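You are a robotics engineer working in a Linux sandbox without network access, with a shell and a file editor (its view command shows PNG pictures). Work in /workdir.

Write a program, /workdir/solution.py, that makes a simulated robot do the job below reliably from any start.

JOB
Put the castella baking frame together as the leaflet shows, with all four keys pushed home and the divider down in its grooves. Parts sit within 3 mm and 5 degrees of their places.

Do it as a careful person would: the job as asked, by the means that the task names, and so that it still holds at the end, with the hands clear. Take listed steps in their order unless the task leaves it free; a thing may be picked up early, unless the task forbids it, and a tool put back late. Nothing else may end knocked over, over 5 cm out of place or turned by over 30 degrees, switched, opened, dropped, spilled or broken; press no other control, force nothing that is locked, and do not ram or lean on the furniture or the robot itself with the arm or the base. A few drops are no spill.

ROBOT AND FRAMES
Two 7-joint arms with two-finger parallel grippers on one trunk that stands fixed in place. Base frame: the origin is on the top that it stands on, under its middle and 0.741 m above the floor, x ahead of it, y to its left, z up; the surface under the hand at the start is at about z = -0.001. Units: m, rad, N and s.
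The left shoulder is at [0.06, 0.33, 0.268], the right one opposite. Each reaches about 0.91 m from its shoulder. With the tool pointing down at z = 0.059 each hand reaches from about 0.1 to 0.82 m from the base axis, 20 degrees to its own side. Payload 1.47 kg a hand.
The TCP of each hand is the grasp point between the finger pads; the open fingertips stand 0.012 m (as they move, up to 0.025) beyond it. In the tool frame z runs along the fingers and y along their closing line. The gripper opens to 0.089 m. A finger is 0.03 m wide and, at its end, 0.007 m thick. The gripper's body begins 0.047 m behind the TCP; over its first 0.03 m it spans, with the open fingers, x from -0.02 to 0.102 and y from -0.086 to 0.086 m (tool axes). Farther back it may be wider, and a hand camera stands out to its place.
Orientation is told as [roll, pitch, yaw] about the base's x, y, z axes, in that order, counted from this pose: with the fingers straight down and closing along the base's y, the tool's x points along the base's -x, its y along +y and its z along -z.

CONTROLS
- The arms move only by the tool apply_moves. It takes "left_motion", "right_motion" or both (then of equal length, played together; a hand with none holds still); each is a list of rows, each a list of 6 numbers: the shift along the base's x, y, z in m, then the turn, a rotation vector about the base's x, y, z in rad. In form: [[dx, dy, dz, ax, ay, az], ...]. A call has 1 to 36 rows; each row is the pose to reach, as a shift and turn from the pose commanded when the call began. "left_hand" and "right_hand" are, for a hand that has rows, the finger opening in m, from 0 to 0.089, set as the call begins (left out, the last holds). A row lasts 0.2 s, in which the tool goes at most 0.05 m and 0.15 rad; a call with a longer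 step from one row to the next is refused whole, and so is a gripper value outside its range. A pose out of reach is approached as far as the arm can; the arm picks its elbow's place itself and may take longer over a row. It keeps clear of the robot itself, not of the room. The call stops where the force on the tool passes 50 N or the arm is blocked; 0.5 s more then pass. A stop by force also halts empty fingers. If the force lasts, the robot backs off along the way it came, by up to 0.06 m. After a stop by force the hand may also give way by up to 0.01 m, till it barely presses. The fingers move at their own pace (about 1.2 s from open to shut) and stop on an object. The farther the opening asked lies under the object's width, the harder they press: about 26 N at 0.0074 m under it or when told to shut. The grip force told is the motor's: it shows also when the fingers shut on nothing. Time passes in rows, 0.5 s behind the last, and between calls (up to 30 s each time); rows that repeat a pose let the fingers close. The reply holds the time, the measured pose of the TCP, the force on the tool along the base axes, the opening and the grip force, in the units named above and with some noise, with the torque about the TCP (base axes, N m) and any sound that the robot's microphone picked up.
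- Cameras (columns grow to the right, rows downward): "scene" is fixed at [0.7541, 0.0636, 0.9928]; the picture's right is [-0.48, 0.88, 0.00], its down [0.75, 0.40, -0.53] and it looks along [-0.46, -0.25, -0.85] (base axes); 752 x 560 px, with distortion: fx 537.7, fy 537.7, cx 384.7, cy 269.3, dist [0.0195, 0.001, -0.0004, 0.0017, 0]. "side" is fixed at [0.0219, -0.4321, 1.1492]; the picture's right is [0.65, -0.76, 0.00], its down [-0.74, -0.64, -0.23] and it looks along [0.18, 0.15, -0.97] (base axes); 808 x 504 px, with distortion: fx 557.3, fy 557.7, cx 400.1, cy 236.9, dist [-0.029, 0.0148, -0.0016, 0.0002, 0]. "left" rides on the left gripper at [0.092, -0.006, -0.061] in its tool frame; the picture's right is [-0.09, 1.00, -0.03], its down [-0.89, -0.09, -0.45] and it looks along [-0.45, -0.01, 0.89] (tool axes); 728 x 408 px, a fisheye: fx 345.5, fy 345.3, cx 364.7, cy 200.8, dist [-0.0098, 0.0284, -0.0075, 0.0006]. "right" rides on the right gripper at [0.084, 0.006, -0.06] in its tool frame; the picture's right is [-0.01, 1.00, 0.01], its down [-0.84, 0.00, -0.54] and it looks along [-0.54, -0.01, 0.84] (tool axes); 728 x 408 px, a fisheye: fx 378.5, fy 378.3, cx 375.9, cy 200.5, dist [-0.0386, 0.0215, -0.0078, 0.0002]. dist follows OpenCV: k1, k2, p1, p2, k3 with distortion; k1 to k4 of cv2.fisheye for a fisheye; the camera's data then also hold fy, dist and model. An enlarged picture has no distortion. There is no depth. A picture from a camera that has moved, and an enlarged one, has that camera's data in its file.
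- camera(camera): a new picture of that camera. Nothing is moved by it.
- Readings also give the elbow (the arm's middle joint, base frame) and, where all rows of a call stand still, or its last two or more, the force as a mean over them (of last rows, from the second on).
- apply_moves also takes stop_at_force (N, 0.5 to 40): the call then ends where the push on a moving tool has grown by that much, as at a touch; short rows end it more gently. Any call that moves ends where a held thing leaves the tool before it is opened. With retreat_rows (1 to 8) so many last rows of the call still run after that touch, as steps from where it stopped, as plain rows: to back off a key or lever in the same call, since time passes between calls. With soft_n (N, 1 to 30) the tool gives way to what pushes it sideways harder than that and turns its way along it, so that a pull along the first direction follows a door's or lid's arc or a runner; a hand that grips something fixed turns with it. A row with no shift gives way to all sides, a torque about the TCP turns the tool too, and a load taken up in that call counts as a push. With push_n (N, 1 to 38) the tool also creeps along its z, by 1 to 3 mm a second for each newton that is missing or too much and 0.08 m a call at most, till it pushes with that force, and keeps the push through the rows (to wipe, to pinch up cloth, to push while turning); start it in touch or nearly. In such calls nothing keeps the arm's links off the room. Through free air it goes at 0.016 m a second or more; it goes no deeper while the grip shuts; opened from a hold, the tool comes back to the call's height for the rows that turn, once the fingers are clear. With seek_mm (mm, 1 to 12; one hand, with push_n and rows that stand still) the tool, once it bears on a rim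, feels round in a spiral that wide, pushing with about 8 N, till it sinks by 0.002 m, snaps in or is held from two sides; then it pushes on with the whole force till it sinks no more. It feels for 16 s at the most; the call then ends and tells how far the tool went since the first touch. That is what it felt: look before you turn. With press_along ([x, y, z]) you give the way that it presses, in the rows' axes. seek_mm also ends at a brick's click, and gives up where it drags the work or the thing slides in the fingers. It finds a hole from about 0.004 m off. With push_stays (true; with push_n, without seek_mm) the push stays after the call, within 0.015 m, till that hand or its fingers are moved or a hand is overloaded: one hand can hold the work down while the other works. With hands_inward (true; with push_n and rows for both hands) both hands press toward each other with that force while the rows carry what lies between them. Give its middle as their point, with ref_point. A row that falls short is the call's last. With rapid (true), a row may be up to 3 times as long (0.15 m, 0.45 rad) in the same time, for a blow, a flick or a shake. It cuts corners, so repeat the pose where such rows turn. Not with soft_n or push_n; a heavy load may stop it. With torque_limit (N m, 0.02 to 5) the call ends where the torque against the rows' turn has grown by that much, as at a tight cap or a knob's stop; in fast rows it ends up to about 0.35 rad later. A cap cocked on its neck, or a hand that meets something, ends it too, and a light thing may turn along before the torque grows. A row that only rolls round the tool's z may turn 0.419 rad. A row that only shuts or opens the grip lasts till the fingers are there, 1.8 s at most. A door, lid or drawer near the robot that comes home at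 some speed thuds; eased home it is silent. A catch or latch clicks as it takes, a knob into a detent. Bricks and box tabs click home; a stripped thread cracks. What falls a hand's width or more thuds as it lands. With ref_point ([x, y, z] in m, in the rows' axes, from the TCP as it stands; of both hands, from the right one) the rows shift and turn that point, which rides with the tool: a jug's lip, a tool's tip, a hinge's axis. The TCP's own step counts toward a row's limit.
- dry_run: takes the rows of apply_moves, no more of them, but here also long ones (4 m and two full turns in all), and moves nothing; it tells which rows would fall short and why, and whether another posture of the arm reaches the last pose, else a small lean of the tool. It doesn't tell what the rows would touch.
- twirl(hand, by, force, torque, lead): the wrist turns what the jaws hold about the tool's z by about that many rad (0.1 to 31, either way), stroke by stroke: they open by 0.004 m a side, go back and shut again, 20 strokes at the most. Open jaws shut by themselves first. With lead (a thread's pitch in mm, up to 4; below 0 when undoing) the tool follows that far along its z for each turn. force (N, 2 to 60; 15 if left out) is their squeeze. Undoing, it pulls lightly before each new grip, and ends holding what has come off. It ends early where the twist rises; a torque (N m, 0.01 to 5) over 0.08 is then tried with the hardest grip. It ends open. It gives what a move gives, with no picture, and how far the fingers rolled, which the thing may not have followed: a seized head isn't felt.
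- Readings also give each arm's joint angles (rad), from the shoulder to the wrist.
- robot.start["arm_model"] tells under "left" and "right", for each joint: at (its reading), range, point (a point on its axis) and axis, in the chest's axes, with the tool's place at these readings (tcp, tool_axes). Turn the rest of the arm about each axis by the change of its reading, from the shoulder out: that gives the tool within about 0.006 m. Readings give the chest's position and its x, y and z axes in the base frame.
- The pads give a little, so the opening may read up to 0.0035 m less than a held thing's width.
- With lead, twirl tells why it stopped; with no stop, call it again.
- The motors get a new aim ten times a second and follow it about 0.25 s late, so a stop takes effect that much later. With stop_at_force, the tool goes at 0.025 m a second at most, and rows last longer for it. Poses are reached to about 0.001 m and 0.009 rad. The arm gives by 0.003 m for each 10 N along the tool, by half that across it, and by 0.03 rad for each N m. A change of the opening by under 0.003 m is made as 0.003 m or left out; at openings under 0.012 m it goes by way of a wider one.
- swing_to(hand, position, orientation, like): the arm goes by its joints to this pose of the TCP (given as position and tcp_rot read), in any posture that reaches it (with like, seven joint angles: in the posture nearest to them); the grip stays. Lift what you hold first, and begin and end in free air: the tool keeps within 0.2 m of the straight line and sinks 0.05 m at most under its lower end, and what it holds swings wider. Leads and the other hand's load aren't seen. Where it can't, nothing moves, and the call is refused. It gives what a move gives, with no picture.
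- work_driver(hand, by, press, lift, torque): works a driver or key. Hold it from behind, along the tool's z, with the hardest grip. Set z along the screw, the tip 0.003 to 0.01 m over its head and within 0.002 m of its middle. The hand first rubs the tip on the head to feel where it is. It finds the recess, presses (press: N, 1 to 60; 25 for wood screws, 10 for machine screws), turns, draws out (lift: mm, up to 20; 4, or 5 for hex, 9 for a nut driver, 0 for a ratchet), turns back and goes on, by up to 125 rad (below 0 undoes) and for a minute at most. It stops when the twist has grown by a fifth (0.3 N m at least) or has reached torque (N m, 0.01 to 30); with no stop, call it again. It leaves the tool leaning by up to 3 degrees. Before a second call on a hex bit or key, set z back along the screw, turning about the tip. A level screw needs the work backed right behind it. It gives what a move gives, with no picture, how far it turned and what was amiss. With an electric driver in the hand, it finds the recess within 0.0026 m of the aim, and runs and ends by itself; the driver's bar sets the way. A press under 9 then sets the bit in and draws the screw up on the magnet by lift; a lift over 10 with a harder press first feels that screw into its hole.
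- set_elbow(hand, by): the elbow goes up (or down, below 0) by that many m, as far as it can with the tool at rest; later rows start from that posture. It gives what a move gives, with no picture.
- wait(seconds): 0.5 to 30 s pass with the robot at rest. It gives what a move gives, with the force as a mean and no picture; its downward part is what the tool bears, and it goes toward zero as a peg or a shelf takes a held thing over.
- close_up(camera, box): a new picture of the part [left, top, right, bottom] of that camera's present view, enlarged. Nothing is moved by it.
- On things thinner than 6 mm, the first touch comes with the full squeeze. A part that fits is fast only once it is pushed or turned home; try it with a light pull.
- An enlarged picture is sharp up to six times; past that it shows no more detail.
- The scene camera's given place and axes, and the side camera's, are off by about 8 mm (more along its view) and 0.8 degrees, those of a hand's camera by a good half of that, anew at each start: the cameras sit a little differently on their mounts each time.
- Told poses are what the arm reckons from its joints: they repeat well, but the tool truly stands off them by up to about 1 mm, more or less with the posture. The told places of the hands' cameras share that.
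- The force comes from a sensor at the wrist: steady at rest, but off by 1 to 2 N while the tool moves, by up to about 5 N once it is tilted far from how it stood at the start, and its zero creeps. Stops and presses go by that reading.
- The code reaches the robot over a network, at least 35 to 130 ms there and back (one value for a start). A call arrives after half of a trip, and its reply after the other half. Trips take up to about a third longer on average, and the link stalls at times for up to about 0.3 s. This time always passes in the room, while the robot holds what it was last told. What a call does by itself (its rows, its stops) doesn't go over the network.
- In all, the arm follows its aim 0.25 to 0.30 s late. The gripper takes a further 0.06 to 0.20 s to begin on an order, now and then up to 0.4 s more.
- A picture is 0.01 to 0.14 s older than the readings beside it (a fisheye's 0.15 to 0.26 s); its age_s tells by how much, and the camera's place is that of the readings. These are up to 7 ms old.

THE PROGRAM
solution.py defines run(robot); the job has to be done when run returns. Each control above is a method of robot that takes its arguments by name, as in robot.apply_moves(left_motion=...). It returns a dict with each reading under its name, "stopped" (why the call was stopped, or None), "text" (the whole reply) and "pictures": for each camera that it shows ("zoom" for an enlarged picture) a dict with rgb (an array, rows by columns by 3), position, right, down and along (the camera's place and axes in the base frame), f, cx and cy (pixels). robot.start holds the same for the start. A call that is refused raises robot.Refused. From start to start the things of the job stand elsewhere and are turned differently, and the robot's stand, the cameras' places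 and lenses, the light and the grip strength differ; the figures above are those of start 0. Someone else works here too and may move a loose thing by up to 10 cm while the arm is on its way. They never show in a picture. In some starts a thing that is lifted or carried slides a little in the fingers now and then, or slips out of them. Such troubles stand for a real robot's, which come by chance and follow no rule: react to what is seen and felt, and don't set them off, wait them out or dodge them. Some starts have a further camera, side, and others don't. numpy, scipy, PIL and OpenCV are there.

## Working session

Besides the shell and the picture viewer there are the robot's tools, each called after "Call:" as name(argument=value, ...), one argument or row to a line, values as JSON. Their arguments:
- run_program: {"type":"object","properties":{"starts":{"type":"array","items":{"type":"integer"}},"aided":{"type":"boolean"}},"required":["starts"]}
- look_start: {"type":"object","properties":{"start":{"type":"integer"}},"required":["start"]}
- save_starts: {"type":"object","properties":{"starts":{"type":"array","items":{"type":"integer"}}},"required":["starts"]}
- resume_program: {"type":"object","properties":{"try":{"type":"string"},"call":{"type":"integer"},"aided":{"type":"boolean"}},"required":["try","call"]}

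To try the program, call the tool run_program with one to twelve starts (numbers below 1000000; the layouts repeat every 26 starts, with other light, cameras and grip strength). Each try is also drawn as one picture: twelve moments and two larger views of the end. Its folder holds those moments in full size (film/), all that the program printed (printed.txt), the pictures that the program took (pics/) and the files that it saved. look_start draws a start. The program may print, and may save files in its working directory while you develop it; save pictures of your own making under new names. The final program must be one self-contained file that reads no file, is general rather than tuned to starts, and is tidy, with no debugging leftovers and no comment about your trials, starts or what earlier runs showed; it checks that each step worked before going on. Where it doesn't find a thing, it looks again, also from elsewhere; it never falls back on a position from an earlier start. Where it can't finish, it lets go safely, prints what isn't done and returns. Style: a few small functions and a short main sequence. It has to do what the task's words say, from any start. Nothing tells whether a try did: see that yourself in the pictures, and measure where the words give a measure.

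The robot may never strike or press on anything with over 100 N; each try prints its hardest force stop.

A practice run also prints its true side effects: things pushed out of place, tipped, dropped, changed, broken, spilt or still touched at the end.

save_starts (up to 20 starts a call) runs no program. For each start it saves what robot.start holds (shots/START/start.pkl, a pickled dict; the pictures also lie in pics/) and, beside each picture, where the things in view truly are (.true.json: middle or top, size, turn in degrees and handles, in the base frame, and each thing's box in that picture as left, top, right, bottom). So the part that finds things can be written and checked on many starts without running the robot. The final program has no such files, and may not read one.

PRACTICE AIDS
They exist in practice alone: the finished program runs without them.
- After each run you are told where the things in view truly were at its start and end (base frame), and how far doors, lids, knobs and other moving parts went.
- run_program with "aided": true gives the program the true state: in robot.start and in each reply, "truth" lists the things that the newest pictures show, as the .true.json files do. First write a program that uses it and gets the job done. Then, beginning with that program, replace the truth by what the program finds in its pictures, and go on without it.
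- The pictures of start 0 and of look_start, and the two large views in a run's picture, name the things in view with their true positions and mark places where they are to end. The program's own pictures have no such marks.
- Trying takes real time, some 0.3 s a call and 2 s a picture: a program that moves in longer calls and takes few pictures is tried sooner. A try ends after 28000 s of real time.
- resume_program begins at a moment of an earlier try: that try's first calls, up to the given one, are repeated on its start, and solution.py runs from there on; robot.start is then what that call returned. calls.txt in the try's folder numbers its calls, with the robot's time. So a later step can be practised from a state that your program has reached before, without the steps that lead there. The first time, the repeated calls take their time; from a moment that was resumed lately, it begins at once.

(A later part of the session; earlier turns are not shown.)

```bash
cd /workdir; cat dev/p4_*.py
```

```text
from p3_robot import *


# ---------------------------------------------------------------- fitting parts to pictures

CERTAIN = 0.6       # the support at which a part counts as seen
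STANDING = pose(turn=[NIL])
LYING = pose(turn=np.array([X, -X, Y, -Y]) * np.pi / 2)
SLIDING = np.diag([0.01, 0.01, 0, 0, 0, 0.1])
FREE = np.diag([0.01, 0.01, 0.005, 0.1, 0.1, 0.3])
IN_FINGERS = np.diag([0.005, 0.001, 0.005, 0.015, 0.1, 0.015])


def find_edges(cell, view, part, solid, reach):
    """Looks across the part's visible edges for those in the picture.

    Returns the indices and places of the edge points, the directions looked in, how far off the
    picture's edges lie, how clear they are, and the size of a pixel there.
    """
    points = apply(part.T, part.shape.points * cell.scale)
    tangents, inward = (v @ part.T[:3, :3].T for v in (part.shape.tangents, part.shape.inward))
    across = np.cross(tangents, unit(points - place(view.T)))
    index = np.flatnonzero(view.sees(points, solid) & (norm(across, axis=1) > 0.25))
    if len(index) < 4:
        return None
    points, across = points[index], (unit(across) * np.where(dot(across, inward) < 0, -1, 1)[:, None])[index]
    outline = dot(across, inward[index]) > 0.7
    points += across * (part.shape.bevels[index] * outline * np.median(abs(across @ part.T[:3, :3]), 1))[:, None]
    pixels, beside, ahead = view.project(np.array([points, points + across * MM, points + tangents[index] * MM]))[0]
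    grain = MM / norm(beside - pixels, axis=1)
    span = np.clip(reach / grain, 1.8, 30)[:, None]
    steps = np.arange(-int(span.max()) - 4, int(span.max()) + 5)
    grid = pixels[:, None] + steps[:, None] * unit(beside - pixels)[:, None]
    colour = sum(cv2.remap(view.rgb, (grid + k * unit(ahead - pixels)[:, None]).astype(np.float32), None,
                           cv2.INTER_LINEAR, borderMode=cv2.BORDER_REPLICATE) for k in (-1.5, 0, 1.5)) / 3
    slope = norm(colour[:, 2:] - colour[:, :-2], axis=2)
    before, here, after = slope[:, :-2], slope[:, 1:-1], slope[:, 2:]
    contrast = here / (norm(colour[:, 2:-2], axis=2) + 60)
    wood = np.maximum(sample(view.wood, grid), 0.7 * (part.shape is KEY) * (colour.max(2) < 70))
    clear = contrast ** 2 / (contrast ** 2 + 0.05 ** 2) * wood[:, 4:] * (1 - 0.3 * wood[:, :-4])
    offset = steps[2:-2] + (after - before) / np.maximum(4 * here - 2 * before - 2 * after, 1e-6)
    clear *= (here > before) & (here >= after) & (abs(offset) < span)
    best = np.arange(len(index)), np.argmax(clear * np.exp(-(steps[2:-2] / span) ** 2), axis=1)
    return index, points, across, offset[best].clip(-40, 40) * grain, clear[best], grain


def freedom(cell, part):
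    """How the part may be off its pose, as columns of shifts and turns."""
    for hand in cell.hands:
        if hand.load is part and not part.resting:
            return np.kron(np.eye(2), hand.T[:3, :3]) @ IN_FINGERS
    return SLIDING if part.resting else FREE


def fit(cell, views, parts, reaches, fixed=(), calibrate=False):
    """Moves the parts and nudges the views till their edges agree, looking so many mm far in each round.

    The fixed views stay put. To calibrate, the cameras' errors, the board's level and the parts'
    scale are fitted too.
    """
    spreads = {part: freedom(cell, part) for part in parts}
    spreads[cell] = np.diag([0.02, 0.1, 0, 0, 0, 0]) * calibrate
    for view in views:
        spreads[view] = np.diag([0.7, 0.7, 0.7, 1.8, 1.8, 1.8]) * MM * (view not in fixed)
        spreads[view.camera] = np.diag([8, 8, 8, 14, 14, 14]) * MM * calibrate
    slots = {owner: np.arange(6) + 6 * k for k, owner in enumerate(spreads)}
    state = np.concatenate([np.linalg.pinv(spreads[o]) @ getattr(o, "error", np.zeros(6)) for o in spreads])
    for reach in np.array(reaches) * MM:
        normal, pull, solid = np.eye(len(state)), -state, cell.solid({*cell.parts, *parts})
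        for view, part in itertools.product(views, parts):
            if found := find_edges(cell, view, part, solid, reach):
                _, points, across, miss, clear, grain = found
                lens, lever = view.T, points - place(part.T)
                blind = -np.c_[across, np.cross(points - place(lens), across)]
                growth = dot(across, lever + Z * part.resting * (part.T[2, 3] - cell.level)) / cell.scale
                effects = {part: np.c_[across, np.cross(lever, across)], view: blind,
                           view.camera: blind @ np.kron(np.eye(2), lens[:3, :3]),
                           cell: np.c_[across[:, 2] * part.resting, growth, np.zeros((len(points), 4))]}
                effect = np.hstack([effects[owner] @ spreads[owner] for owner in effects])
                weight = clear / (1 + (miss / np.hypot(0.4 * grain, 0.3 * reach)) ** 2) / np.hypot(1.5 * grain, MM) ** 2
                slot = np.concatenate([slots[owner] for owner in effects])
                normal[np.ix_(slot, slot)] += effect.T * weight @ effect
                pull[slot] += effect.T * weight @ miss
        step = np.linalg.solve(normal, pull)
        state += step
        for owner, spread in spreads.items():
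            owner.nudge(spread @ step[slots[owner]])
        for part in {*cell.parts, *parts}:
            part.T = cell.settled(part.shape, part.T) if calibrate and part.resting else part.T


def support(cell, views, part):
    """How well the pictures bear the part out, from 0 to 1, and on how many edge points that rests."""
    hits, counts, solid = np.zeros(3), np.zeros(3), cell.solid({*cell.parts, part})
    for view in views:
        if found := find_edges(cell, view, part, solid, MM):
            index, _, _, miss, clear, grain = found
            kind, worth = abs(part.shape.tangents[index]).argmax(1), np.minimum(MM / grain, 1) ** 2
            hits += np.bincount(kind, worth * np.minimum(clear / 0.5, 1) * (abs(miss) < np.hypot(grain, 0.5 * MM)), 3)
            counts += np.bincount(kind, worth, 3)
    weights = np.sqrt(counts)
    return hits / np.maximum(counts, 1) @ weights / max(weights.sum(), 1), counts.sum()


# ---------------------------------------------------------------- searching for parts

def edge_field(view, blur):
    """The direction (as a doubled angle) and clearness of the wood's edges around each pixel."""
    bright = norm(view.rgb, axis=2) + 60
    gx, gy = (cv2.Sobel(view.rgb, cv2.CV_32F, *order) / 4 for order in ((1, 0), (0, 1)))
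    field = np.dstack([dot(gx, gx) - dot(gy, gy), 2 * dot(gx, gy)])
    field *= (cv2.dilate(view.wood, np.ones((3, 3))) / (norm(field, axis=2) + (0.08 * bright) ** 2))[..., None]
    return cv2.GaussianBlur(field, (0, 0), blur) * max(1, blur / 1.5)


def rating(cell, views, shape, at):
    """A function that rates poses of the shape near a place by the edges and wood that the pictures show."""
    fields = [edge_field(view, np.clip(2 * MM * view.focal[0] / norm(at - place(view.T)), 1.2, 7)) for view in views]
    kind = abs(shape.tangents).argmax(1)
    odds = np.bincount(kind)[kind] ** -0.5
    picked = np.random.default_rng(0).choice(len(kind), 64, replace=False, p=odds / odds.sum())
    local = np.concatenate([shape.points[picked], shape.points[picked] + MM * shape.tangents[picked], shape.inside[:24]])

    def rate(poses):
        points, total, looks = apply(poses, local * cell.scale).astype(np.float32), 0, 0.5
        for view, field in zip(views, fields):
            pixels, seen = view.project(points)
            x, y = np.moveaxis(unit(pixels[:, 64:128] - pixels[:, :64]), -1, 0)
            edges = dot(sample(field, pixels[:, :64]), np.stack([y * y - x * x, -2 * x * y], -1)).clip(0)
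            bare = 1 - sample(view.maybe_wood, pixels[:, 128:])
            total += (edges * seen[:, :64]).mean(1) - 0.5 * (bare * seen[:, 128:]).mean(1)
            looks += seen.mean(1)
        return total / looks

    return rate


def evolve(poses, rate, shape, spread, rounds=6):
    """The best distinct poses that come of varying the best of these again and again."""
    rng, scores = np.random.default_rng(0), rate(poses)
    for k in range(rounds + 1):
        order = np.argsort(-scores)[:600]
        marks = np.c_[place(poses[order]), (abs(poses[order, :3, :3]) * shape.half).reshape(-1, 9)]
        beaten = np.tril(norm(marks[:, None] - marks, axis=2) < 8 * MM, -1).any(1)
        kept = order[~beaten][:max(4, 24 - 4 * k)]
        if k == rounds:
            return poses[kept]
        steps = rng.normal(size=(300 // len(kept), len(kept), 6)) @ spread.T * 0.6 * 0.72 ** k
        young = moved(poses[kept], steps[..., :3], steps[..., 3:]).reshape(-1, 4, 4)
        poses, scores = np.concatenate([poses[kept], young]), np.r_[scores[kept], rate(young)]


class Hull:
    """The cubes over the board that look like wood in all pictures, or all but a few."""
    CUBE = 0.005

    def __init__(self, cell, views, slack):
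        corner = np.r_[-cell.board_half - 0.14, cell.level - cell.board[2, 3] - 0.012]
        self.T, self.size = cell.board @ pose(corner), (np.r_[-2 * corner[:2], 0.16] / self.CUBE).astype(int)
        cubes = np.argwhere(np.ones(self.size - 2)) + 1
        points, misses = apply(self.T, cubes * self.CUBE).astype(np.float32), np.zeros(len(cubes))
        for view in views:
            pixels, seen = view.project(points)
            misses += seen * (1 - sample(cv2.dilate(view.maybe_wood, np.ones((slack, slack))), pixels) ** 2)
            cubes, points, misses = (a[misses < 2.5] for a in (cubes, points, misses))
        hits = []
        for view in views:
            (pixels, seen), rays = view.project(points), points - place(view.T)
            behind = points + rays * ((cell.level - points[:, 2]) / np.minimum(rays[:, 2], -MM))[:, None]
            hits.append(seen * sample(view.wood * (1 - view.hidden), pixels) ** 2 * cell.on_board(behind, -0.11))
        kept = np.sum(hits, 0) > 1
        self.cubes, self.points, self.misses, self.hits = cubes[kept], points[kept], misses[kept], np.array(hits)[:, kept]
        self.cell, self.views, self.odds = cell, views, np.zeros(self.size)

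    def focus_on(self, shape):
        """Rates each cube by the shape's wood seen through it that no known thing accounts for."""
        known = np.concatenate([grown(self.cell.bulk(self.cell.parts), 1.5 * MM), self.cell.furniture[:1]])
        fresh, red, looks = 0, 0, 0.5
        for view, hit in zip(self.views, self.hits):
            (pixels, seen), rays = view.project(self.points), self.points - place(view.T)
            ahead = first_hit(place(view.T), unit(rays), known)
            seen = seen * (ahead > norm(rays, axis=1)) * (1 - sample(view.hidden, pixels))
            fresh += hit * np.where(np.isinf(ahead), 1, 0.1)
            red += seen * sample(view.redwood, pixels)
            looks += seen
        odds = (red / looks) ** 2 * (1 - 0.5 ** self.hits.sum(0)) if shape is KEY else 1 - 0.5 ** fresh
        self.odds[tuple(self.cubes.T)] = odds * 0.45 ** self.misses * ~covered(self.points, known)

    def fill(self, shape, poses):
        cubes = np.rint(apply(inv(self.T) @ poses, shape.inside * self.cell.scale) / self.CUBE).astype(int)
        return self.odds[tuple(np.moveaxis(cubes.clip(0, self.size - 1), -1, 0))].mean(-1)

    def guesses(self, shape, faces, resting, count=40000):
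        """Poses of the shape, on one of these faces, that lie well inside the hull."""
        rng, odds = np.random.default_rng(0), self.odds[tuple(self.cubes.T)] ** 3 + 1e-9
        if not len(odds):
            raise Setback(f"no {shape.name} is in sight")
        at = rng.choice(self.points, count, p=odds / odds.sum()) + rng.normal(0, 3 * MM, (count, 3))
        poses = pose(at, Z * rng.uniform(0, 2 * np.pi, (count, 1))) @ rng.choice(faces, count) @ pose(-shape.bulk[0, 3])
        poses = self.cell.settled(shape, poses) if resting else poses
        return poses[np.argsort(-self.fill(shape, poses))[:1500]]


def best_fit(cell, views, shape, poses, resting, reaches=(5, 4, 3, 2, 1), calibrate=False):
    """The part that fits the pictures best from one of the poses, and its support."""
    tuned = [cell, *views, *cell.cameras.values()]
    before, results = [vars(owner).copy() for owner in tuned], []
    for T in poses:
        part = Part(shape, T, resting)
        fit(cell, views, [part], reaches, calibrate=calibrate)
        taken = covered(apply(part.T, shape.inside * cell.scale), cell.solid(cell.parts)).mean()
        results.append((part, support(cell, views, part)[0] * (taken < 0.4), [vars(owner).copy() for owner in tuned]))
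        for owner, values in zip(tuned, before):
            vars(owner).update(values)
    part, score, after = max(results, key=lambda result: result[1])
    for owner, values in zip(tuned, after if calibrate else before):
        vars(owner).update(values)
    return part, score


def find(cell, views, hull, shape, **fitting):
    """The likeliest part of this shape among the wood that no known part accounts for, and its support."""
    lying = LYING if shape is KEY else LYING[:2]
    stances = (STANDING, True), (lying, True), (np.concatenate([STANDING, lying]), False)
    hull.focus_on(shape)
    best = None, -1
    for faces, resting in (*stances, (pose(turn=Rotation.random(2000, 0).as_rotvec()), False)):
        guesses = hull.guesses(shape, faces, resting)
        rate = rating(cell, views, shape, place(guesses[0]))
        poses = evolve(guesses, lambda T: rate(T) + 0.4 * hull.fill(shape, T), shape, SLIDING if resting else FREE)
        part, _ = best_fit(cell, views, shape, poses[:3], resting, **fitting)
        best = max(best, best_fit(cell, views, shape, part.T @ shape.similar, resting, (2, 1, 1)), key=lambda r: r[1])
        if best[1] > CERTAIN + 0.05 or fitting:
            break
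    return best


# ---------------------------------------------------------------- looking

KIT = [SIDE, SIDE, HOLDER, END, END, DIVIDER, KEY, KEY, KEY, KEY]


def overview(cell, count):
    """Pictures of the whole board from both hands and from the fixed cameras."""
    views = []
    for hand in cell.hands:
        hand.other.park()
        spots = np.linspace(-0.36, 0.36, count)[:, None] * X + cell.rng.normal(0, 0.02, (count, 3)) + 0.04 * Z
        views += scan(hand, apply(cell.board, spots), 0.34, 0.28)
    cell.hands[-1].park()
    return views + [cell.picture(name) for name in cell.cameras if name not in ("left", "right")]


def inspect(cell, spot, count):
    """Close pictures of a spot from both hands."""
    views = []
    for hand in cell.hands:
        hand.other.park()
        views += scan(hand, [spot] * count, 0.2, cell.level + 0.16)
    return views


def calibrate(cell, views):
    """Finds the board, and learns the cameras' errors and the parts' size from one long side."""
    cell.find_bench(views)
    cell.parts, cell.scale, cell.level = [], 1.0, cell.board[2, 3]
    for camera in cell.cameras.values():
        camera.error = np.zeros(6)
    side, score = find(cell, views, Hull(cell, views, 7), SIDE, reaches=(14, 12, 10, 8, 6, 5, 4, 3, 2, 2), calibrate=True)
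    if score < CERTAIN:
        raise Setback("no long side is in sight")
    cell.parts = [side]
    take_stock(cell, views)
    middle = np.mean([hand.shoulder for hand in cell.hands], 0) + 0.35 * X
    views += inspect(cell, min((place(part.T) for part in cell.parts), key=lambda at: norm(at - middle)), 4)
    fit(cell, views, cell.parts, (4, 3, 2, 2, 1, 1), calibrate=True)
    cell.calibrated = True


def take_stock(cell, views):
    """Searches the pictures for the parts that are not known, and looks closer where they leave doubt."""
    hull = Hull(cell, views, 3 if cell.calibrated else 5)
    for k, shape in enumerate(KIT):
        if len(cell.of(shape)) <= KIT[:k].count(shape):
            part, score = find(cell, views, hull, shape)
            if score < CERTAIN:
                views += inspect(cell, place(part.T), 2)
                hull = Hull(cell, views, 3)
                part, score = find(cell, views, hull, shape)
            note("found", shape.name, place(part.T), part.T[2, :3], score)
            if score < CERTAIN:
                raise Setback(f"a {shape.name} is nowhere to be seen")
            cell.parts.append(part)
            if not cell.calibrated and shape is not KEY:
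                fit(cell, views, cell.parts, (6, 4, 3, 2), calibrate=True)
                hull = Hull(cell, views, 3) if shape is HOLDER else hull


def relocate(cell, views, part):
    """Fits the part anew, searching around where it was."""
    spread, expected, trials = freedom(cell, part), part.T, []
    guesses = moved(part.T, *np.split(cell.rng.normal(size=(600, 6)) @ spread.T, 2, 1))
    for part.T in [expected, *evolve(guesses, rating(cell, views, part.shape, place(part.T)), part.shape, spread)[:2]]:
        fit(cell, views, [part], (3, 2, 2, 1, 1), views)
        score, count = support(cell, views, part)
        surprise = norm(np.linalg.pinv(spread) @ change(expected, part.T))
        trials.append((score * count / (count + 5) - 0.05 * surprise, part.T))
    note("    relocate", part.shape.name, [t[0] for t in trials])
    part.T = max(trials, key=lambda trial: trial[0])[1]


def refit(cell, views, parts, fixed=()):
    fit(cell, views, [part for part in parts if part.resting and part.shape is not KEY], (5, 4, 3, 2, 1), fixed)
    for part in parts:
        relocate(cell, views, part)
    fit(cell, views, parts, (2, 1, 1), fixed)


def measure_upright_key(cell, views, key):
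    """Measures how high the key stands. Its hidden shank is on the side toward the holder's middle or the frame."""
    key.resting = False
    fit(cell, views, [key], (3, 2, 2, 1), views)
    host = min(cell.of(HOLDER) + cell.of(SIDE), key=lambda part: gap(cell.bulk([key]), cell.bulk([part])))
    key.T = min(plumb(key.T) @ KEY.similar, key=lambda T: abs(apply(inv(host.T) @ T, KEY.bulk[1:, 3])[0, 1]))
    key.resting = True
    note("    key", support(cell, views, key)[0], true_error(key))


def survey(cell):
    """Finds out where every part is."""
    views = overview(cell, 4 if cell.calibrated else 5)
    if cell.calibrated:
        refit(cell, views, cell.parts)
        record(cell, views, cell.parts)
        cell.parts = [part for part in cell.parts if support(cell, views, part)[0] > CERTAIN + 0.08]
        take_stock(cell, views)
    else:
        calibrate(cell, views)
    for key in cell.of(KEY):
        if key.T[2, 2] > 0.99:
            measure_upright_key(cell, views, key)


def look(hand, parts, watched=False):
    """Measures these parts and the hand's load with its camera, and with the other hand's if that is watching."""
    cell, load = hand.cell, hand.load
    views = [cell.picture(owner.name) for owner in (hand, hand.other)[:1 + watched]]
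    parts = [part for part in cell.parts if part is load or part in parts and support(cell, views, part)[1] > 40]
    before = [part.T for part in parts]  # debug
    refit(cell, views, parts, views[:1])
    record(cell, views, parts, before)
    for part in parts if load else cell.parts:
        inside = apply(part.T, part.shape.inside * cell.scale)
        wood = sample(views[0].wood, views[0].project(inside[views[0].sees(inside, cell.furniture)])[0])
        if (support(cell, views, part)[0] < CERTAIN) if part in parts else (1 - wood).sum() > 0.4 * len(inside):
            raise Setback(f"a {part.shape.name} is not where it was")
    if load:
        hand.hold = inv(hand.T) @ load.T


def watch(hand, spot):
    """Has the other hand look at the spot under this one from the side; returns whether it can."""
    cell, watcher = hand.cell, hand.other
    tools = moved(hand.aim, Z * np.c_[[-0.09, -0.045, 0]])
    swept = np.concatenate(hand.body(tools, hand.joints(tools), 0.04))
    screens = np.concatenate([hand.standing(), cell.solid(part for part in cell.parts if part is not hand.load)])

    def dislike(angles, eyes):
        body = watcher.body(eyes @ inv(watcher.bracket), angles, watcher.opening)
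        free = np.isinf(first_hit(spot, -axis(eyes, 2), screens)) & (gap(body, swept, 0.025) >= 0.025)
        return np.where(free, 0.05 * norm(angles - watcher.angles, axis=1) - 4 * abs(axis(eyes, 2) @ axis(hand.aim, 1)), np.inf)

    return aim_camera(watcher, spot, 0.2, dislike)


def study(hand, parts):
    """Measures how the parts stand to each other, in one picture from above."""
    def dislike(angles, eyes):
        return 0.1 * norm(angles - hand.angles, axis=1) + np.arccos(-eyes[:, 2, 2].clip(-1, 1))

    hand.other.park()
    if not aim_camera(hand, np.mean([place(part.T) for part in parts], 0), 0.27, dislike):
        raise Setback(f"the {hand.name} hand finds no place to look from")
    look(hand, parts)
```

```bash
cd /workdir; cat dev/p5_*.py
```

```text
from p4_vision import *


# ---------------------------------------------------------------- gripping and carrying

HOVER = 0.065
PAD = np.hstack(choices(np.arange(-14, 15, 2), 0, np.arange(-29, 0, 2))) * MM      # spots on a pad, from its tip
Grasp = collections.namedtuple("Grasp", "approach hold width opening cost")


def grasps(cell, shape, T):
    """All ways to grip a part that lies at T, as one Grasp of arrays, the best first.

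    approach is the open tool's pose in the part's frame, hold the part's pose in the shut tool's
    frame. They differ where the tool leans out to reach a plank, which then tips to the fingers.
    """
    middle, half = shape.bulk[0, 3:] * cell.scale
    up, found = np.argmax(abs(T[2, :3])), []
    for across in (k for k in range(3) if k != up and half[k] < 0.04):
        y, z, width = np.eye(3)[across], -np.eye(3)[up] * np.sign(T[2, up]), 2 * half[across]
        extent = np.clip(half[3 - up - across] + (-0.014 if up == 2 else 0.005), 0, 0.09)
        offsets = np.linspace(-extent, extent, 1 + 2 * int(np.ceil(extent / (0.01 if shape is KEY else 0.023))))
        rolls = (0, 0.18, -0.18, 0.32, -0.32, 0.46, -0.46) if up == 2 and shape is not KEY else (0,)
        offset, pitch, share, roll, spare, flip = choices(offsets, (0, 0.3, -0.3, 0.55, -0.55, 0.8, -0.8), (0.95, 0.72, 0.5),
                                                          rolls, (0.018, 0.011, 0.006), (0, np.pi))
        depth = share * half[2] if up == 2 else share * (2 * half[up] - 1.4 * MM) - 0.015 * np.sin(abs(pitch))
        grip = (framed(middle - z * half[up], np.cross(y, z), y, z) @ pose(offset * X + depth * Z, pitch * Y)
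                @ pose(-fingertip(width) * Z, flip * Z))
        opening = np.minimum(width + spare + 0.09 * abs(roll), WIDEST)
        touched = (abs(apply(grip, PAD + fingertip(width) * Z) - middle) < half).all(2).sum(1, keepdims=True)
        cost = (abs(offset) * 14 + abs(pitch) * 1.5 + abs(roll) * 8 + (1 - share) * 2.5 + 0.008 / spare + 60 * width
                + np.where(touched > 9, 30 / (touched + 1), np.inf))
        found.append((pose(-0.004 * abs(roll) * z, roll * np.cross(y, z)) @ grip, inv(grip),
                      np.full(len(grip), width), opening[:, 0], cost[:, 0]))
    every = Grasp(*map(np.concatenate, zip(*found)))
    every.cost[:] += cell.rng.exponential(cell.unrest, len(every.cost))
    return pick(every, np.argsort(every.cost)[:np.isfinite(every.cost).sum()])


def pick(every, index):
    return Grasp(*(column[index] for column in every))


def within_reach(hand, tools):
    steep = tools[..., 2, 2] < -0.6
    steep[steep] = hand.reaches(tools[steep]) & hand.reaches(moved(tools[steep], HOVER * Z))
    return steep


def room_from_above(hand, tools, openings, obstacles):
    """The least clearance on the way straight down to each tool pose."""
    room = np.zeros(len(tools))
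    for opening in np.unique(openings):
        ways = moved(tools[openings == opening, None], Z * np.c_[[0, 0.3, 0.6, 1]] * HOVER)
        room[openings == opening] = hand.room(ways, opening, obstacles).min(1)
    return room


def free_grasps(hand, shape, T, obstacles):
    """The hand's grasps, square to the faces, that are in reach and free on a part at T."""
    every = grasps(hand.cell, shape, T)
    every = pick(every, near(every.approach @ every.hold, np.eye(4), MM, 0.01))
    every = pick(every, within_reach(hand, T @ every.approach))
    obstacles = np.concatenate([obstacles, placed(T, shape.bulk, hand.cell.scale)])
    return pick(every, room_from_above(hand, T @ every.approach, every.opening, obstacles) > MM)


def plan_carry(cell, part, start, goals):
    """A hand, a grasp and one of the goals such that the part can be taken from `start` and put there."""
    every = grasps(cell, part.shape, start)
    takes, puts = start @ every.approach, goals[:, None] @ inv(every.hold)
    others, plans = cell.bulk(p for p in cell.parts if p is not part), []
    for hand in cell.hands:
        obstacles = np.concatenate([others, hand.other.parked])
        usable = np.flatnonzero(within_reach(hand, takes))
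        pairs = np.argwhere(within_reach(hand, puts[:, usable]).T)
        for first in range(0, len(pairs), 120):
            k, goal = usable[pairs[first:first + 120, 0]], pairs[first:first + 120, 1]
            room = room_from_above(hand, takes[k], every.opening[k],
                                   np.concatenate([obstacles, placed(start, part.shape.bulk, cell.scale)]))
            room = np.minimum(room, room_from_above(hand, puts[goal, k], every.opening[k], obstacles))
            cost = every.cost[k] + 0.003 / room.clip(1e-6, 0.01) + (1 + puts[goal, k, 2, 2])
            best = np.argmin(cost)
            if room[best] > 0.8 * MM:
                plans.append((cost[best], hand, pick(every, k[best]), goals[goal[best]]))
                break
    if not plans:
        raise Setback(f"neither hand can take the {part.shape.name} to its place")
    return min(plans, key=lambda plan: plan[0])[1:]


def backed_off(approach):
    """Tool poses on the way out of a grasp, along the tool."""
    return approach[..., None, :, :] @ pose(-Z * HOVER * np.c_[[0, 0.5, 1]])


def meeting_place(cell, part, giver, give, receive):
    """A pose of the part, low over a free stretch of the board, at which the hands can hold it in these two grasps."""
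    level = Rotation.align_vectors([-Z], [axis(give.approach + receive.approach, 2)])[0].as_rotvec()
    x, y, z, turn = choices(np.arange(-0.36, 0.37, 0.06), (-0.06, 0, 0.06), (0.07, 0.11, 0.16, 0.22), np.arange(0, 6.2, np.pi / 8))
    spots = cell.board @ pose(x * X + y * Y + z * Z, turn * Z) @ pose(turn=level)
    ways = {giver: backed_off(give.approach), giver.other: backed_off(receive.approach)}
    others = cell.bulk(p for p in cell.parts if p is not part)
    for hand, way in ways.items():
        spots = spots[hand.reaches(spots[:, None] @ way, -0.1).all(1)]
        spots = spots[hand.room(spots[:, None] @ way, WIDEST, others).min(1) > 0.015]
    spots = spots[gap(placed(spots, part.shape.bulk, cell.scale), np.concatenate([others, cell.furniture, cell.ground])) > 0.025]
    below = gap(placed(cell.settled(part.shape, spots), part.shape.bulk, cell.scale), others, 0.1)
    for spot in spots[np.argsort(spots[:, 2, 3] - below)][:60]:
        a, b = (hand.body(spot @ way, hand.joints(spot @ way), 0.04) for hand, way in ways.items())
        if min(gap(a[:, -3:], b[0], 0.04).min(), gap(b[:, -3:], a[0], 0.04).min()) >= 0.04:
            return spot
    return None


def plan_hand_over(cell, part, start, goals):
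    """A hand and its grasp to take the part up, the other's grasp to put it at a goal, where they meet, and that goal."""
    def grippers(every):
        return np.array([np.concatenate(placed(backed_off(approach), np.concatenate([fingers(opening), PALM])))
                         for approach, opening in zip(every.approach, every.opening)])

    others, pairs = cell.bulk(p for p in cell.parts if p is not part), []
    for giver in cell.hands:
        gives = pick(free_grasps(giver, part.shape, start, others), slice(80))
        for goal in goals[:4 if len(gives.cost) else 0]:
            receives = pick(free_grasps(giver.other, part.shape, goal, others), slice(80))
            receiving = grippers(receives)
            for k, giving in enumerate(grippers(gives) if len(receiving) else ()):
                room = gap(receiving, giving, 0.02)
                pairs += [(gives.cost[k] + receives.cost[j] + 0.01 / room[j], giver, pick(gives, k), pick(receives, j), goal)
                          for j in np.flatnonzero(room > 0.003)]
    for _, giver, give, receive, goal in sorted(pairs, key=lambda pair: pair[0])[:30]:
        if (spot := meeting_place(cell, part, giver, give, receive)) is not None:
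            return giver, give, receive, spot, goal
    raise Setback(f"the {part.shape.name} cannot be passed from hand to hand")


def take(hand, part, grasp, back=Z):
    """Looks at the part from close by, moves in around it and grips it."""
    if abs(hand.opening - grasp.opening) > 0.002:
        hand.set_opening(grasp.opening)
    hand.travel(moved(part.T @ grasp.approach, HOVER * back))
    planned = part.T
    look(hand, [part])
    if not near(planned, part.T, 0.008, 0.2):
        raise Setback(f"the {part.shape.name} has been moved")
    tool = part.T @ grasp.approach
    hand.glide(moved(tool, 0.04 * back), pause=1)
    if hand.glide(tool, stop_at_force=6) or not near(hand.T, tool, 0.003, 0.05):
        raise Setback(f"the fingers met something beside the {part.shape.name}")
    hand.set_opening(0)
    note("grip", part.shape.name, hand.opening, grasp.width, hand.reading("ft_force"))
    if not -0.004 < hand.opening - grasp.width < 0.002:
        hand.set_opening(grasp.opening)
        raise Setback(f"the fingers did not close on the {part.shape.name}")
    hand.load, hand.hold, hand.width, hand.loose_width = part, grasp.hold, hand.opening, grasp.opening


def take_up(part, hand, grasp, goal):
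    note("lift", part.shape.name, hand.name, grasp.cost, grasp.opening, place(grasp.approach), axis(grasp.approach, 2))
    hand.other.park()
    take(hand, part, grasp)
    part.resting = False
    hand.check_load()
    return hand, goal


def withdraw(hand):
    """Draws the fingers straight up, clear of all the parts."""
    hand.glide(moved(hand.aim, Z * max(hand.cell.level + 0.14 - hand.aim[2, 3], 0.02)), 0.015)


def release(hand):
    hand.load = None
    hand.set_opening(hand.loose_width)


def free_spots(cell, part, close_to, enough=0.03):
    """Poses in which the part could be left on the board, clear of the frame's site, the best first."""
    x, y, turn = choices(np.arange(-0.42, 0.42, 0.015), np.arange(-0.15, 0.151, 0.015), np.arange(0, 6.2, np.pi / 12))
    stance = moved(plumb(part.T), -place(part.T))
    spots = cell.settled(part.shape, cell.board @ pose(x * X + y * Y, turn * Z) @ stance)
    spots = spots[cell.on_board(apply(spots, np.c_[[0.7, -0.7]] * part.shape.bulk[0, 4] * cell.scale), 0.012).all(1)]
    solids = placed(spots, part.shape.bulk, cell.scale)
    others = np.concatenate([cell.bulk(p for p in cell.parts if p is not part), cell.furniture, TRUNK])
    room = np.minimum(gap(solids, cell.site, enough) + 0.012, gap(solids, others, enough))
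    span = np.min([norm((place(spots) - hand.shoulder)[:, :2], axis=1) for hand in cell.hands], 0)
    cost = norm(change(spots, close_to) * [1, 1, 1, 0, 0, 0.05], axis=1) - 10 * room + 3 * (abs(span - 0.44) - 0.16).clip(0)
    return spots[room > 0.012][np.argsort(cost[room > 0.012])]


def stop_over(cell, part, goals, planner):
    """Moves the part to a place, if there is one, from which the planner can get it to one of the goals."""
    for spot in free_spots(cell, part, goals[0], 0.06)[:1000:23]:
        if (plan := attempt(plan_carry, cell, part, part.T, spot[None])) and attempt(planner, cell, part, spot, goals):
            set_down(*take_up(part, *plan))
            break


def hand_over(part, giver, give, receive, spot, goal):
    """One hand takes up the part and passes it to the other, which can so hold upright what had fallen over."""
    note("hand over", place(spot), place(receive.approach), axis(receive.approach, 2))
    take_up(part, giver, give, spot)
    giver.travel(spot @ inv(giver.hold))
    look(giver, [])
    take(giver.other, part, receive, -axis(part.T @ receive.approach, 2))
    release(giver)
    giver.glide(backed_off(giver.aim)[-1], 0.015)
    giver.park()
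    return giver.other, goal


def lift(cell, part, goals):
    """Gets the part into a grip that suits one of the goals, if it can; returns the hand and that goal."""
    goals = (goals[:, None] @ part.shape.alike).reshape(-1, 4, 4)
    fallen = abs(part.T[2, 2]) < 0.7
    for planner, action in ((plan_carry, take_up), (plan_hand_over, hand_over)):
        plan = attempt(planner, cell, part, part.T, goals)
        if not plan and (action is hand_over if fallen else part.shape is not KEY):
            stop_over(cell, part, goals, planner)
            plan = attempt(planner, cell, part, part.T, goals)
        if plan:
            return action(part, *plan)
    return None


def set_down(hand, goal):
    """Stands the hand's load on the board."""
    part = hand.load
    hand.travel(moved(goal, 0.03 * Z) @ inv(hand.hold))
    look(hand, [])
    hand.glide(moved(goal, 0.02 * Z) @ inv(hand.hold), 0.01, pause=1)
    hand.glide(goal @ inv(hand.hold), 0.002, stop_at_force=5)
    note("set down", change(goal, part.T) / MM)
    part.T, part.resting = goal, True
    release(hand)
    withdraw(hand)


def let_go(hand):
    """Leaves what the hand holds on the nearest free place, and draws the hand up."""
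    cell, part = hand.cell, hand.load
    if part and not part.resting:
        x, y = choices(np.linspace(-0.3, 0.3, 31), np.linspace(-0.3, 0.3, 31))
        spots = cell.settled(part.shape, moved(part.T, x * X + y * Y))
        tools = moved(spots, 0.03 * Z) @ inv(hand.hold)
        free = within_reach(hand, tools) & cell.on_board(place(spots), 0.04) & (hand.present_room(tools) > 0.025)
        attempt(set_down, hand, spots[np.argmin(np.hypot(x, y)[:, 0] + ~free)])
    if hand.load and not part.resting:
        hand.glide(cell.settled(part.shape, part.T) @ inv(hand.hold), stop_at_force=3)
    if hand.load:
        release(hand)
    if hand.aim[2, 3] < cell.level + 0.135:
        withdraw(hand)
```

```bash
cd /workdir; cat dev/p6_*.py; cat dev/dbg.py
```

```text
from p5_handling import *


# ---------------------------------------------------------------- the frame

class Seat:
    """Where a part belongs in the frame (mm and quarter turns), and from how far off it is slid there."""

    def __init__(self, shape, at, quarters, run=0, limits=(3, 2.5, 2, 0.06)):
        self.shape, self.at, self.turn = shape, np.array(at) * MM, Z * quarters * np.pi / 2
        self.run, self.limits = run * MM, limits

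    def pose(self, cell, frame=None, out=0.0):
        frame = cell.base.T @ pose(0.064 * cell.scale * Y) if frame is None else frame
        return frame @ pose((self.at + out * self.run * Y) * cell.scale, self.turn)

    def facing(self, cell, part, out=0.0):
        """The seat's pose, turned the way round that the part is."""
        poses = self.pose(cell, out=out) @ self.shape.alike
        return poses[np.argmin(norm(change(poses, part.T), axis=1))]

    def holds(self, cell, limits=None):
        """The part that is within the limits (mm along, across and up the frame, and rad) of the seat, if any."""
        for part in cell.of(self.shape):
            way = change(self.facing(cell, part), part.T)
            if (np.r_[abs(way[:3] @ cell.base.T[:3, :3]) / MM, norm(way[3:])] < (limits or self.limits)).all():
                return part
        return None

    def zone(self, cell, frame=None):
        """The room that the part and the fingers beside it pass through."""
        half = abs(pose(turn=self.turn)[:3, :3]) @ self.shape.half
        low, high = (self.at - half) / MM - 16, (self.at + half + self.run * Y) / MM + 16
        return placed(MIDDLE.pose(cell, frame) @ pose(turn=-MIDDLE.turn), boxes(*np.c_[low, high]), cell.scale)


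FIRST_SIDE = Seat(SIDE, (0, -64, 0), 0)
ENDS = [Seat(END, (x, 0, 0), 1, run=66) for x in (-100, 100)]
SECOND_SIDE = Seat(SIDE, (0, 64, 0), 2, run=64, limits=(1.3, 2, 2, 0.02))
KEYS = [Seat(KEY, (x, 84 * s, 16.3), s, limits=(8, 8, 2.2, 0.2)) for x, s in ((-100, -1), (100, 1), (100, -1), (-100, 1))]
MIDDLE = Seat(DIVIDER, (0, 0, 0), 1, limits=(5, 5, 1.8, 0.1))
WALLS = [FIRST_SIDE, *ENDS, SECOND_SIDE]
ROUNDS = 9


def plan_joint(cell, seat, frame, start, obstacles):
    """Grasps for one hand to steady the first side while the other slides a part from `start` to its seat."""
    base, goal = FIRST_SIDE.pose(cell, frame), seat.pose(cell, frame)
    stroke = axis(base, 1) * dot(axis(base, 1), place(goal) - place(start))

    def usable(hand, shape, T, shifts):
        every = grasps(cell, shape, T)
        square = near(every.approach @ every.hold, np.eye(4), MM, 0.01) & (every.opening > every.width + 0.012)
        every = pick(every, square)
        tools = moved((T @ every.approach)[:, None], shifts)
        kept = within_reach(hand, tools[:, :2]).all(1)
        for k in range(len(shifts[:2])):
            kept[kept] = room_from_above(hand, tools[kept, k], every.opening[kept], obstacles) > 0.003
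        return pick(every, kept), hand.body(tools[kept], hand.joints(tools[kept]), 0.04)

    best = np.inf,
    for worker in cell.hands:
        pushes, pushing = usable(worker, seat.shape, start, np.array([stroke, NIL, stroke + HOVER * Z, HOVER * Z]))
        stays, staying = usable(worker.other, SIDE, base, np.array([NIL]))
        awkward = stays.cost + 20 * abs(place(stays.approach)[:, 0] - seat.at[0])
        for k in np.argsort(awkward):
            better = np.flatnonzero(1.5 * pushes.cost + awkward[k] < best[0])
            for stage in range(4):
                better = better[gap(pushing[better, stage], staying[k, 0], 0.018) >= 0.018] if len(better) else better
            for j in better[:1]:
                best = 1.5 * pushes.cost[j] + awkward[k], worker, pick(pushes, j), pick(stays, k)
    if np.isinf(best[0]):
        raise Setback(f"the hands have no room to slide the {seat.shape.name} home")
    return best


def plan_site(cell):
    """The long side to begin with and the frame's pose: in reach of both hands, with the fewest parts to move."""
    x, y, quarter = choices(np.arange(-0.3, 0.3, 0.02), np.arange(-0.07, 0.071, 0.014), np.arange(4))
    sides, ends = cell.of(SIDE), cell.of(END)
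    frames = cell.settled(SIDE, cell.board @ pose(x * X + y * Y, quarter * np.pi / 2 * Z))
    frames = np.concatenate([frames, [upright(side) @ pose(0.064 * cell.scale * Y) for side in sides]])
    feet = np.array([(x, y, 0) for x in (-115, 115) for y in (-80, 140)]) * MM * cell.scale
    zones = np.stack([seat.zone(cell, frames) for seat in WALLS], 1)
    fixed = np.concatenate([grown(cell.bulk(cell.of(HOLDER)), 0.02), TRUNK, *(hand.column for hand in cell.hands)])
    free = (cell.on_board(apply(frames, feet), 0.008).all(1) & (gap(zones, fixed) > 0).all(1)
            & (gap(zones, cell.furniture) > -0.008).all(1) & (frames[:, 2, 2] > 0.99))
    frames, zones = frames[free], zones[free]
    crossing = {part: gap(zones, cell.bulk([part])) < 0 for part in cell.parts}
    spans = np.array([norm((place(frames) - hand.shoulder)[:, :2], axis=1) for hand in cell.hands])
    sites = []
    for (first, second), pair, order in itertools.product(*map(itertools.permutations, (sides, ends, (1, 2)))):
        turns = {part: k for k, part in enumerate((first, *pair, second))}
        moves = sum(crossing[part][:, [0, *order, 3][:turns.get(part, 4)]].any(1) for part in cell.parts)
        cost = moves + ~near(FIRST_SIDE.pose(cell, frames), upright(first), MM, 0.01) + 60 * ((spans - 0.47) ** 2).sum(0)
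        sites += [(cost[k], k, first) for k in np.argsort(cost)[:60]]
    plans, tried = [], []
    for cost, k, first in sorted(sites, key=lambda site: site[0]):
        if len(plans) < 4 and not any(near(frames[k], frames[j], 0.045, 0.3) for j in tried):
            tried.append(k)
            if strain := attempt(rehearse, cell, frames[k]):
                plans.append((cost + 0.25 * strain, first, frames[k]))
            note("site", cost, strain, place(frames[k]), axis(frames[k], 1))
    if not plans:
        raise Setback("there is no place to build the frame")
    return min(plans, key=lambda plan: plan[0])[1:]


def rehearse(cell, frame):
    """How awkward it would be to build the frame at this pose."""
    for seat in KEYS:
        tools = moved(seat.pose(cell, frame) @ KEY.similar @ DOWN, 0.05 * Z)
        if not any(within_reach(hand, tools).all() for hand in cell.hands):
            raise Setback("a key hole is out of reach")
    fixed = cell.bulk(cell.of(HOLDER) + cell.of(KEY))
    return sum(plan_joint(cell, seat, frame, seat.pose(cell, frame, 1), fixed)[0] for seat in WALLS[1:])


def upright(part):
    """The part's pose, taken the way round that has its z axis upward."""
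    poses = part.T @ part.shape.alike
    return poses[np.argmax(poses[:, 2, 2])]


def make_room(cell, zone, part):
    """Moves what else stands loose in the zone to free places on the board; returns whether it could."""
    cleared = True
    for other in loose(cell):
        if other is not part and gap(cell.bulk([other]), zone) < -0.003:
            spots = free_spots(cell, other, other.T)
            spots = spots[gap(placed(spots, other.shape.bulk, cell.scale), zone) > 0]
            if len(spots) and (held := lift(cell, other, spots[:60:5])):
                set_down(*held)
            else:
                cleared = False
    return cleared


def fetch(cell, parts, goals, zone=boxes()):
    """Clears the zone and lifts the first of the parts that can be had, if need be after making room around it."""
    for margin, part in itertools.product((0, 0.07), parts):
        if margin:
            make_room(cell, grown(cell.bulk([part]), margin), part)
        if (make_room(cell, zone, part) or make_room(cell, zone, None)) and (held := lift(cell, part, goals)):
            return held
    raise Setback(f"there is no way to get the {parts[0].shape.name} to its place")


def on_track(cell, seat):
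    """The part that stands ready for its seat or is partly in it."""
    return cell.base and seat.holds(cell, (14, seat.run / MM + 24, 3, 0.2))


def built(cell):
    """The walls that are in the frame or on their way into it."""
    return [part for seat in WALLS if (part := on_track(cell, seat))]


def loose(cell):
    """The parts that are neither in the frame nor in the holder."""
    return [part for part in cell.parts if part not in (*built(cell), cell.base and MIDDLE.holds(cell)) and part.shape is not HOLDER
            and not (part.shape is KEY and part.T[2, 2] > 0.9)]


def find_frame(cell):
    """Takes as the frame's first side the one with the most walls at it, once it has any."""
    def walls_at(side):
        side.T, cell.base = upright(side), side
        return len(built(cell)) + 0.1 * sum(bool(seat.holds(cell)) for seat in ENDS) + 0.05 * (side is former)

    former = cell.base
    if walls_at(max(cell.of(SIDE), key=walls_at)) < 2:
        cell.base = None


def lay_first_side(cell):
    """Step 1: one long side stands where there is room to build."""
    side, frame = (cell.base, None) if cell.base else plan_site(cell)
    cell.site = np.concatenate([seat.zone(cell, frame) for seat in (*WALLS, MIDDLE)])
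    if not near(FIRST_SIDE.pose(cell, frame), upright(side), MM, 0.01):
        set_down(*fetch(cell, [side], FIRST_SIDE.pose(cell, frame)[None], FIRST_SIDE.zone(cell, frame)))
    side.T, cell.base = upright(side), side


def join(cell, seats):
    """Steps 2 and 3: each part is stood in front of its seat and slid home."""
    while open_seats := [seat for seat in seats if not seat.holds(cell)]:
        def bother(choice):
            seat, part = choice
            return (sum(gap(cell.bulk([other]), seat.zone(cell)) < -0.003 for other in loose(cell) if other is not part)
                    + 3 * min(gap(cell.bulk([part]), wall.zone(cell)) for wall in open_seats))

        ready = [(seat, on_track(cell, seat)) for seat in open_seats if on_track(cell, seat)]
        spare = [part for part in loose(cell) if part.shape is seats[0].shape]
        seat, part = ready[0] if ready else min(itertools.product(open_seats, spare), key=bother)
        if ready:
            make_room(cell, seat.zone(cell), part)
        else:
            set_down(*fetch(cell, [part], seat.pose(cell, out=1)[None], seat.zone(cell)))
        slide_home(cell, seat, part)


def way_home(cell, seat, part):
    """The poses that the part slides through. The second side goes on askew, so as to catch one tenon after the other."""
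    goal, (along, outward) = seat.facing(cell, part), cell.base.T[:3, :2].T
    out = dot(outward, place(part.T) - place(goal))
    way = [moved(goal, outward * out)]
    if seat is SECOND_SIDE and out > 0.036 * cell.scale:
        ends = [on_track(cell, end).T for end in ENDS]
        tips = [place(T) + axis(T, 0) * np.sign(dot(axis(T, 0), outward)) * 0.1125 * cell.scale for T in ends]
        asides, outs = (tips - place(goal)) @ along - np.array([-0.1, 0.1]) * cell.scale, (tips - place(goal)) @ outward
        note("tips", asides / MM, outs / MM)
        way = []
        for aside, depths in zip(asides.repeat(2), np.array([(-6, -15), (8, -6), (8, -6), (12, 10)]) * MM):
            first, second = outs - depths
            way.append(moved(goal, along * aside + outward * (first + second) / 2, Z * (second - first) / 0.2 / cell.scale))
    return way + [moved(goal, outward * min(out, 0.015)), moved(goal, -0.0015 * outward)]


def slide_home(cell, seat, part):
    """One hand steadies the first side while the other slides the part along the board into its seat."""
    cost, hand, push, stay = plan_joint(cell, seat, None, part.T, cell.bulk(p for p in cell.parts if p is not part))
    note("joint", hand.name, cost, place(push.approach), axis(push.approach, 2), place(stay.approach), axis(stay.approach, 2))
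    study(hand.other, built(cell))
    way = np.array(way_home(cell, seat, part)) @ inv(part.T)
    take(hand.other, cell.base, stay)
    take(hand, part, push)
    for tool in way @ hand.aim:
        stopped = hand.glide(tool, 0.003, stop_at_force=7)
        note("slid", bool(stopped), change(tool, hand.T) / MM, hand.reading("ft_force"), hand.other.reading("ft_force"))
        if stopped:
            break
    release(hand)
    release(hand.other)
    withdraw(hand)
    withdraw(hand.other)
    study(hand, built(cell))
    if not seat.holds(cell):
        raise Setback(f"the {part.shape.name} did not go home")


def key_hole(cell, seat):
    """Where the key belongs, going by the tenon and the side that it sits between."""
    T = seat.pose(cell)
    end, side = (min(cell.of(shape), key=lambda part: norm(place(part.T) - place(T))) for shape in (END, SIDE))
    off_end, off_side = (dot(place(T) - place(part.T), axis(part.T, 1)) for part in (end, side))
    return moved(T, -off_end * axis(end.T, 1) - (off_side + 0.02 * cell.scale) * axis(side.T, 1))


def grooves(cell):
    """Where the divider belongs, going by the two grooves."""
    a, b = (place(side.T) for side in cell.of(SIDE))
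    return framed((a + b) / 2, unit(b - a), np.cross(Z, unit(b - a)), Z)


def lower_into(hand, seat, where, stages):
    """Lowers the load to where(), through the stages (mm aside and above), and pushes it home; the other hand watches."""
    cell, part = hand.cell, hand.load

    def tool(aside, above):
        return moved(where() @ pose(aside * MM * X), above * MM * cell.scale * Z) @ inv(hand.hold)

    walls, (hover, mouth, entered) = built(cell), stages
    for _ in range(5):
        hand.travel(tool(*hover))
        watched = watch(hand, place(part.T) - part.shape.half[2] * Z)
        look(hand, walls, watched)
        note("aim", watched, change(hand.aim, tool(*hover)) / MM)
        if near(hand.aim, tool(*hover), 0.012, 0.15):
            hand.glide(tool(*hover), 0.004)
            if not any(hand.glide(tool(*stage), step, stop_at_force=5) for stage, step in ((mouth, 0.004), (entered, 0.0015))):
                break
            note("blocked", change(where(), part.T) / MM, hand.reading("ft_force"))
            hand.glide(tool(*hover), 0.008)
    else:
        raise Setback(f"the {part.shape.name} does not enter its place")
    hand.glide(tool(0, -3), 0.003, stop_at_force=14)
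    note("pushed", change(where(), part.T) / MM, hand.reading("ft_force"))
    release(hand)
    hand.glide(moved(hand.aim, hover[1] * MM * Z), 0.015)
    part.T = where()
    look(hand, walls + [part], watched)
    note("seated", change(where(), part.T) / MM)
    if not seat.holds(cell):
        raise Setback(f"the {part.shape.name} did not go home")
    part.T, part.resting = where(), True


def insert_keys(cell):
    """Step 4: the keys go down through the tenons, flat side to the frame; fallen and far keys go first."""
    def ease(key):
        return key.T[2, 2] / 2 - min(norm(place(key.T) - hand.shoulder) for hand in cell.hands) + cell.rng.exponential(3 * cell.unrest)

    while open_seats := [seat for seat in KEYS if not seat.holds(cell)]:
        spare = [key for key in cell.of(KEY) if all(key is not seat.holds(cell) for seat in KEYS)]
        holes = np.array([key_hole(cell, seat) for seat in open_seats])
        stuck = [key for key in spare if gap(placed(holes, KEY.bulk, cell.scale), cell.bulk([key])).min() < 0]
        hand, goal = fetch(cell, sorted(stuck or spare, key=ease), holes)
        seat = open_seats[np.argmin(norm(place(holes - goal), axis=1))]
        lower_into(hand, seat, lambda: key_hole(cell, seat), ((2, 75), (1, 46), (0.7, 32)))


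def insert_divider(cell):
    """Step 5: the divider goes down its grooves."""
    if not MIDDLE.holds(cell):
        hand, goal = fetch(cell, cell.of(DIVIDER), grooves(cell)[None])
        flip = inv(grooves(cell)) @ goal
        lower_into(hand, MIDDLE, lambda: grooves(cell) @ flip, ((0, 84), (0, 74), (0, 60)))


def undone(cell):
    """The names of the parts that are not in their places."""
    return [seat.shape.name for seat in (*WALLS, *KEYS, MIDDLE) if not (cell.base and seat.holds(cell))]


def run(robot):
    cell = Cell(robot)
    cell.find_bench([cell.view(name, picture) for name, picture in robot.start["pictures"].items()])
    for _ in range(ROUNDS):
        try:
            survey(cell)
            find_frame(cell)
            if not undone(cell):
                break
            lay_first_side(cell)
            join(cell, ENDS)
            join(cell, [SECOND_SIDE])
            insert_keys(cell)
            insert_divider(cell)
        except Setback as setback:
            note("SETBACK", *(f.name for f in traceback.extract_tb(setback.__traceback__)[1:]))
            print(f"Setback: {setback}.")
            cell.unrest += 0.03
            for hand in cell.hands:
                attempt(let_go, hand)
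    for hand in cell.hands:
        attempt(hand.park)
    print(f"Not in place: {', '.join(undone(cell))}." if undone(cell) else "The frame is together.")


# ================= development only
import pickle, time, traceback
np.set_printoptions(precision=2, suppress=True, linewidth=200)
DBG = dict(calls=0, truth=[], log=[], t0=time.time(), looks=0, quiet=False)
SHAPES = {'long frame side': SIDE, 'short frame end': END, 'loaf divider': DIVIDER, 'frame key': KEY, 'key holder': HOLDER}


def note(*a):
    def f(x):
        if isinstance(x, (float, np.floating)):
            return '%.3g' % x
        if isinstance(x, list) and x and isinstance(x[0], (float, np.floating)):
            return str(np.array(x))
        return str(x)
    if not DBG['quiet']:
        print('#%d' % DBG['calls'], *map(f, a), flush=True)


def true_error(part):
    c = [t for t in DBG['truth'] if SHAPES.get(t['name']) is part.shape and 'size' in t]
    if not c:
        return None
    t = min(c, key=lambda t: norm(t['centre'] - place(part.T)))
    yaw = np.degrees(np.arctan2(part.T[1, 0], part.T[0, 0])) - t['yaw'] - (0 if part.shape is SIDE else 90)
    return np.r_[(place(part.T) - t['centre']) / MM, (yaw + 90) % (360 if part.shape is KEY else 180) - 90, t['tilt']].round(1)


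def state_of(cell):
    return dict(parts=[(p.shape.name, p.T.copy(), p.resting) for p in cell.parts], level=cell.level, scale=cell.scale,
                board=(cell.board, cell.board_half, cell.furniture), calibrated=cell.calibrated,
                base=cell.parts.index(cell.base) if cell.base in cell.parts else None,
                cams={n: (c.error, c.tint) for n, c in cell.cameras.items()},
                hands=[(cell.parts.index(h.load) if h.load in cell.parts else None, h.hold, h.aim, None, h.parked) for h in cell.hands],
                reply={k: v for k, v in cell.reply.items() if k != 'pictures'})


def restore(cell, s):
    by = {x.name: x for x in SHAPES.values()}
    cell.parts = [Part(by[n], T, r) for n, T, r in s['parts']]
    cell.level, cell.scale, cell.calibrated = s['level'], s['scale'], s['calibrated']
    cell.board, cell.board_half, cell.furniture = s['board']
    cell.base = None if s['base'] is None else cell.parts[s['base']]
    for n, (e, t) in s['cams'].items():
        cell.cameras[n].error, cell.cameras[n].tint = e, t
    for h, (k, *rest) in zip(cell.hands, s['hands']):
        h.load = None if k is None else cell.parts[k]
        h.hold, h.aim, h.nest, h.parked = rest
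    cell.reply = s['reply']


def record(cell, views, parts, before=None):
    note('look', views[0].camera.name, len(views), 'pic', len(DBG['log']), 'view', views[-1].error / MM)
    for p, T in zip(parts, before or [p.T for p in parts]):
        note('    ', p.shape.name, 'moved', (change(T, p.T) / MM).round(1), 'sup %.2f/%d' % support(cell, views, p), 'err', true_error(p))


class Spy:
    def __init__(self, robot):
        self.robot, self.start, self.Refused = robot, robot.start, robot.Refused

    def __getattr__(self, name):
        def call(**arguments):
            DBG['calls'] += 1
            reply = getattr(self.robot, name)(**arguments)
            if reply.get('pictures'):
                DBG['truth'] = reply.get('truth', [])
                DBG['log'].append((DBG['calls'], reply['pictures'], DBG['truth'], state_of(DBG['cell'])))
            if reply.get('stopped'):
                note('STOP', name, reply['stopped'])
            for row in reply.get('text', '').splitlines():
                if 'sound' in row.lower() or 'heard' in row.lower():
                    note('SOUND', row)
            return reply
        return call


_cell_init, _run = Cell.__init__, run


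def _init(self, robot):
    DBG['cell'] = self
    _cell_init(self, robot)


Cell.__init__ = _init


def run(robot):
    import io, contextlib
    out = io.StringIO()
    try:
        with contextlib.redirect_stdout(out):
            _run(Spy(robot))
    except Exception:
        out.write(traceback.format_exc()[-900:])
    open('notes.txt', 'w').write(out.getvalue())
    pickle.dump((robot.start, DBG['log']), open('log.pkl', 'wb'))
    print(*[row[:200] for row in out.getvalue().splitlines() if not row.startswith('#')][-14:], sep='\n')
    print('calls', DBG['calls'], 'pictures', len(DBG['log']), 'real %.0f cpu %.0f' % (time.time() - DBG['t0'], time.process_time()))
```

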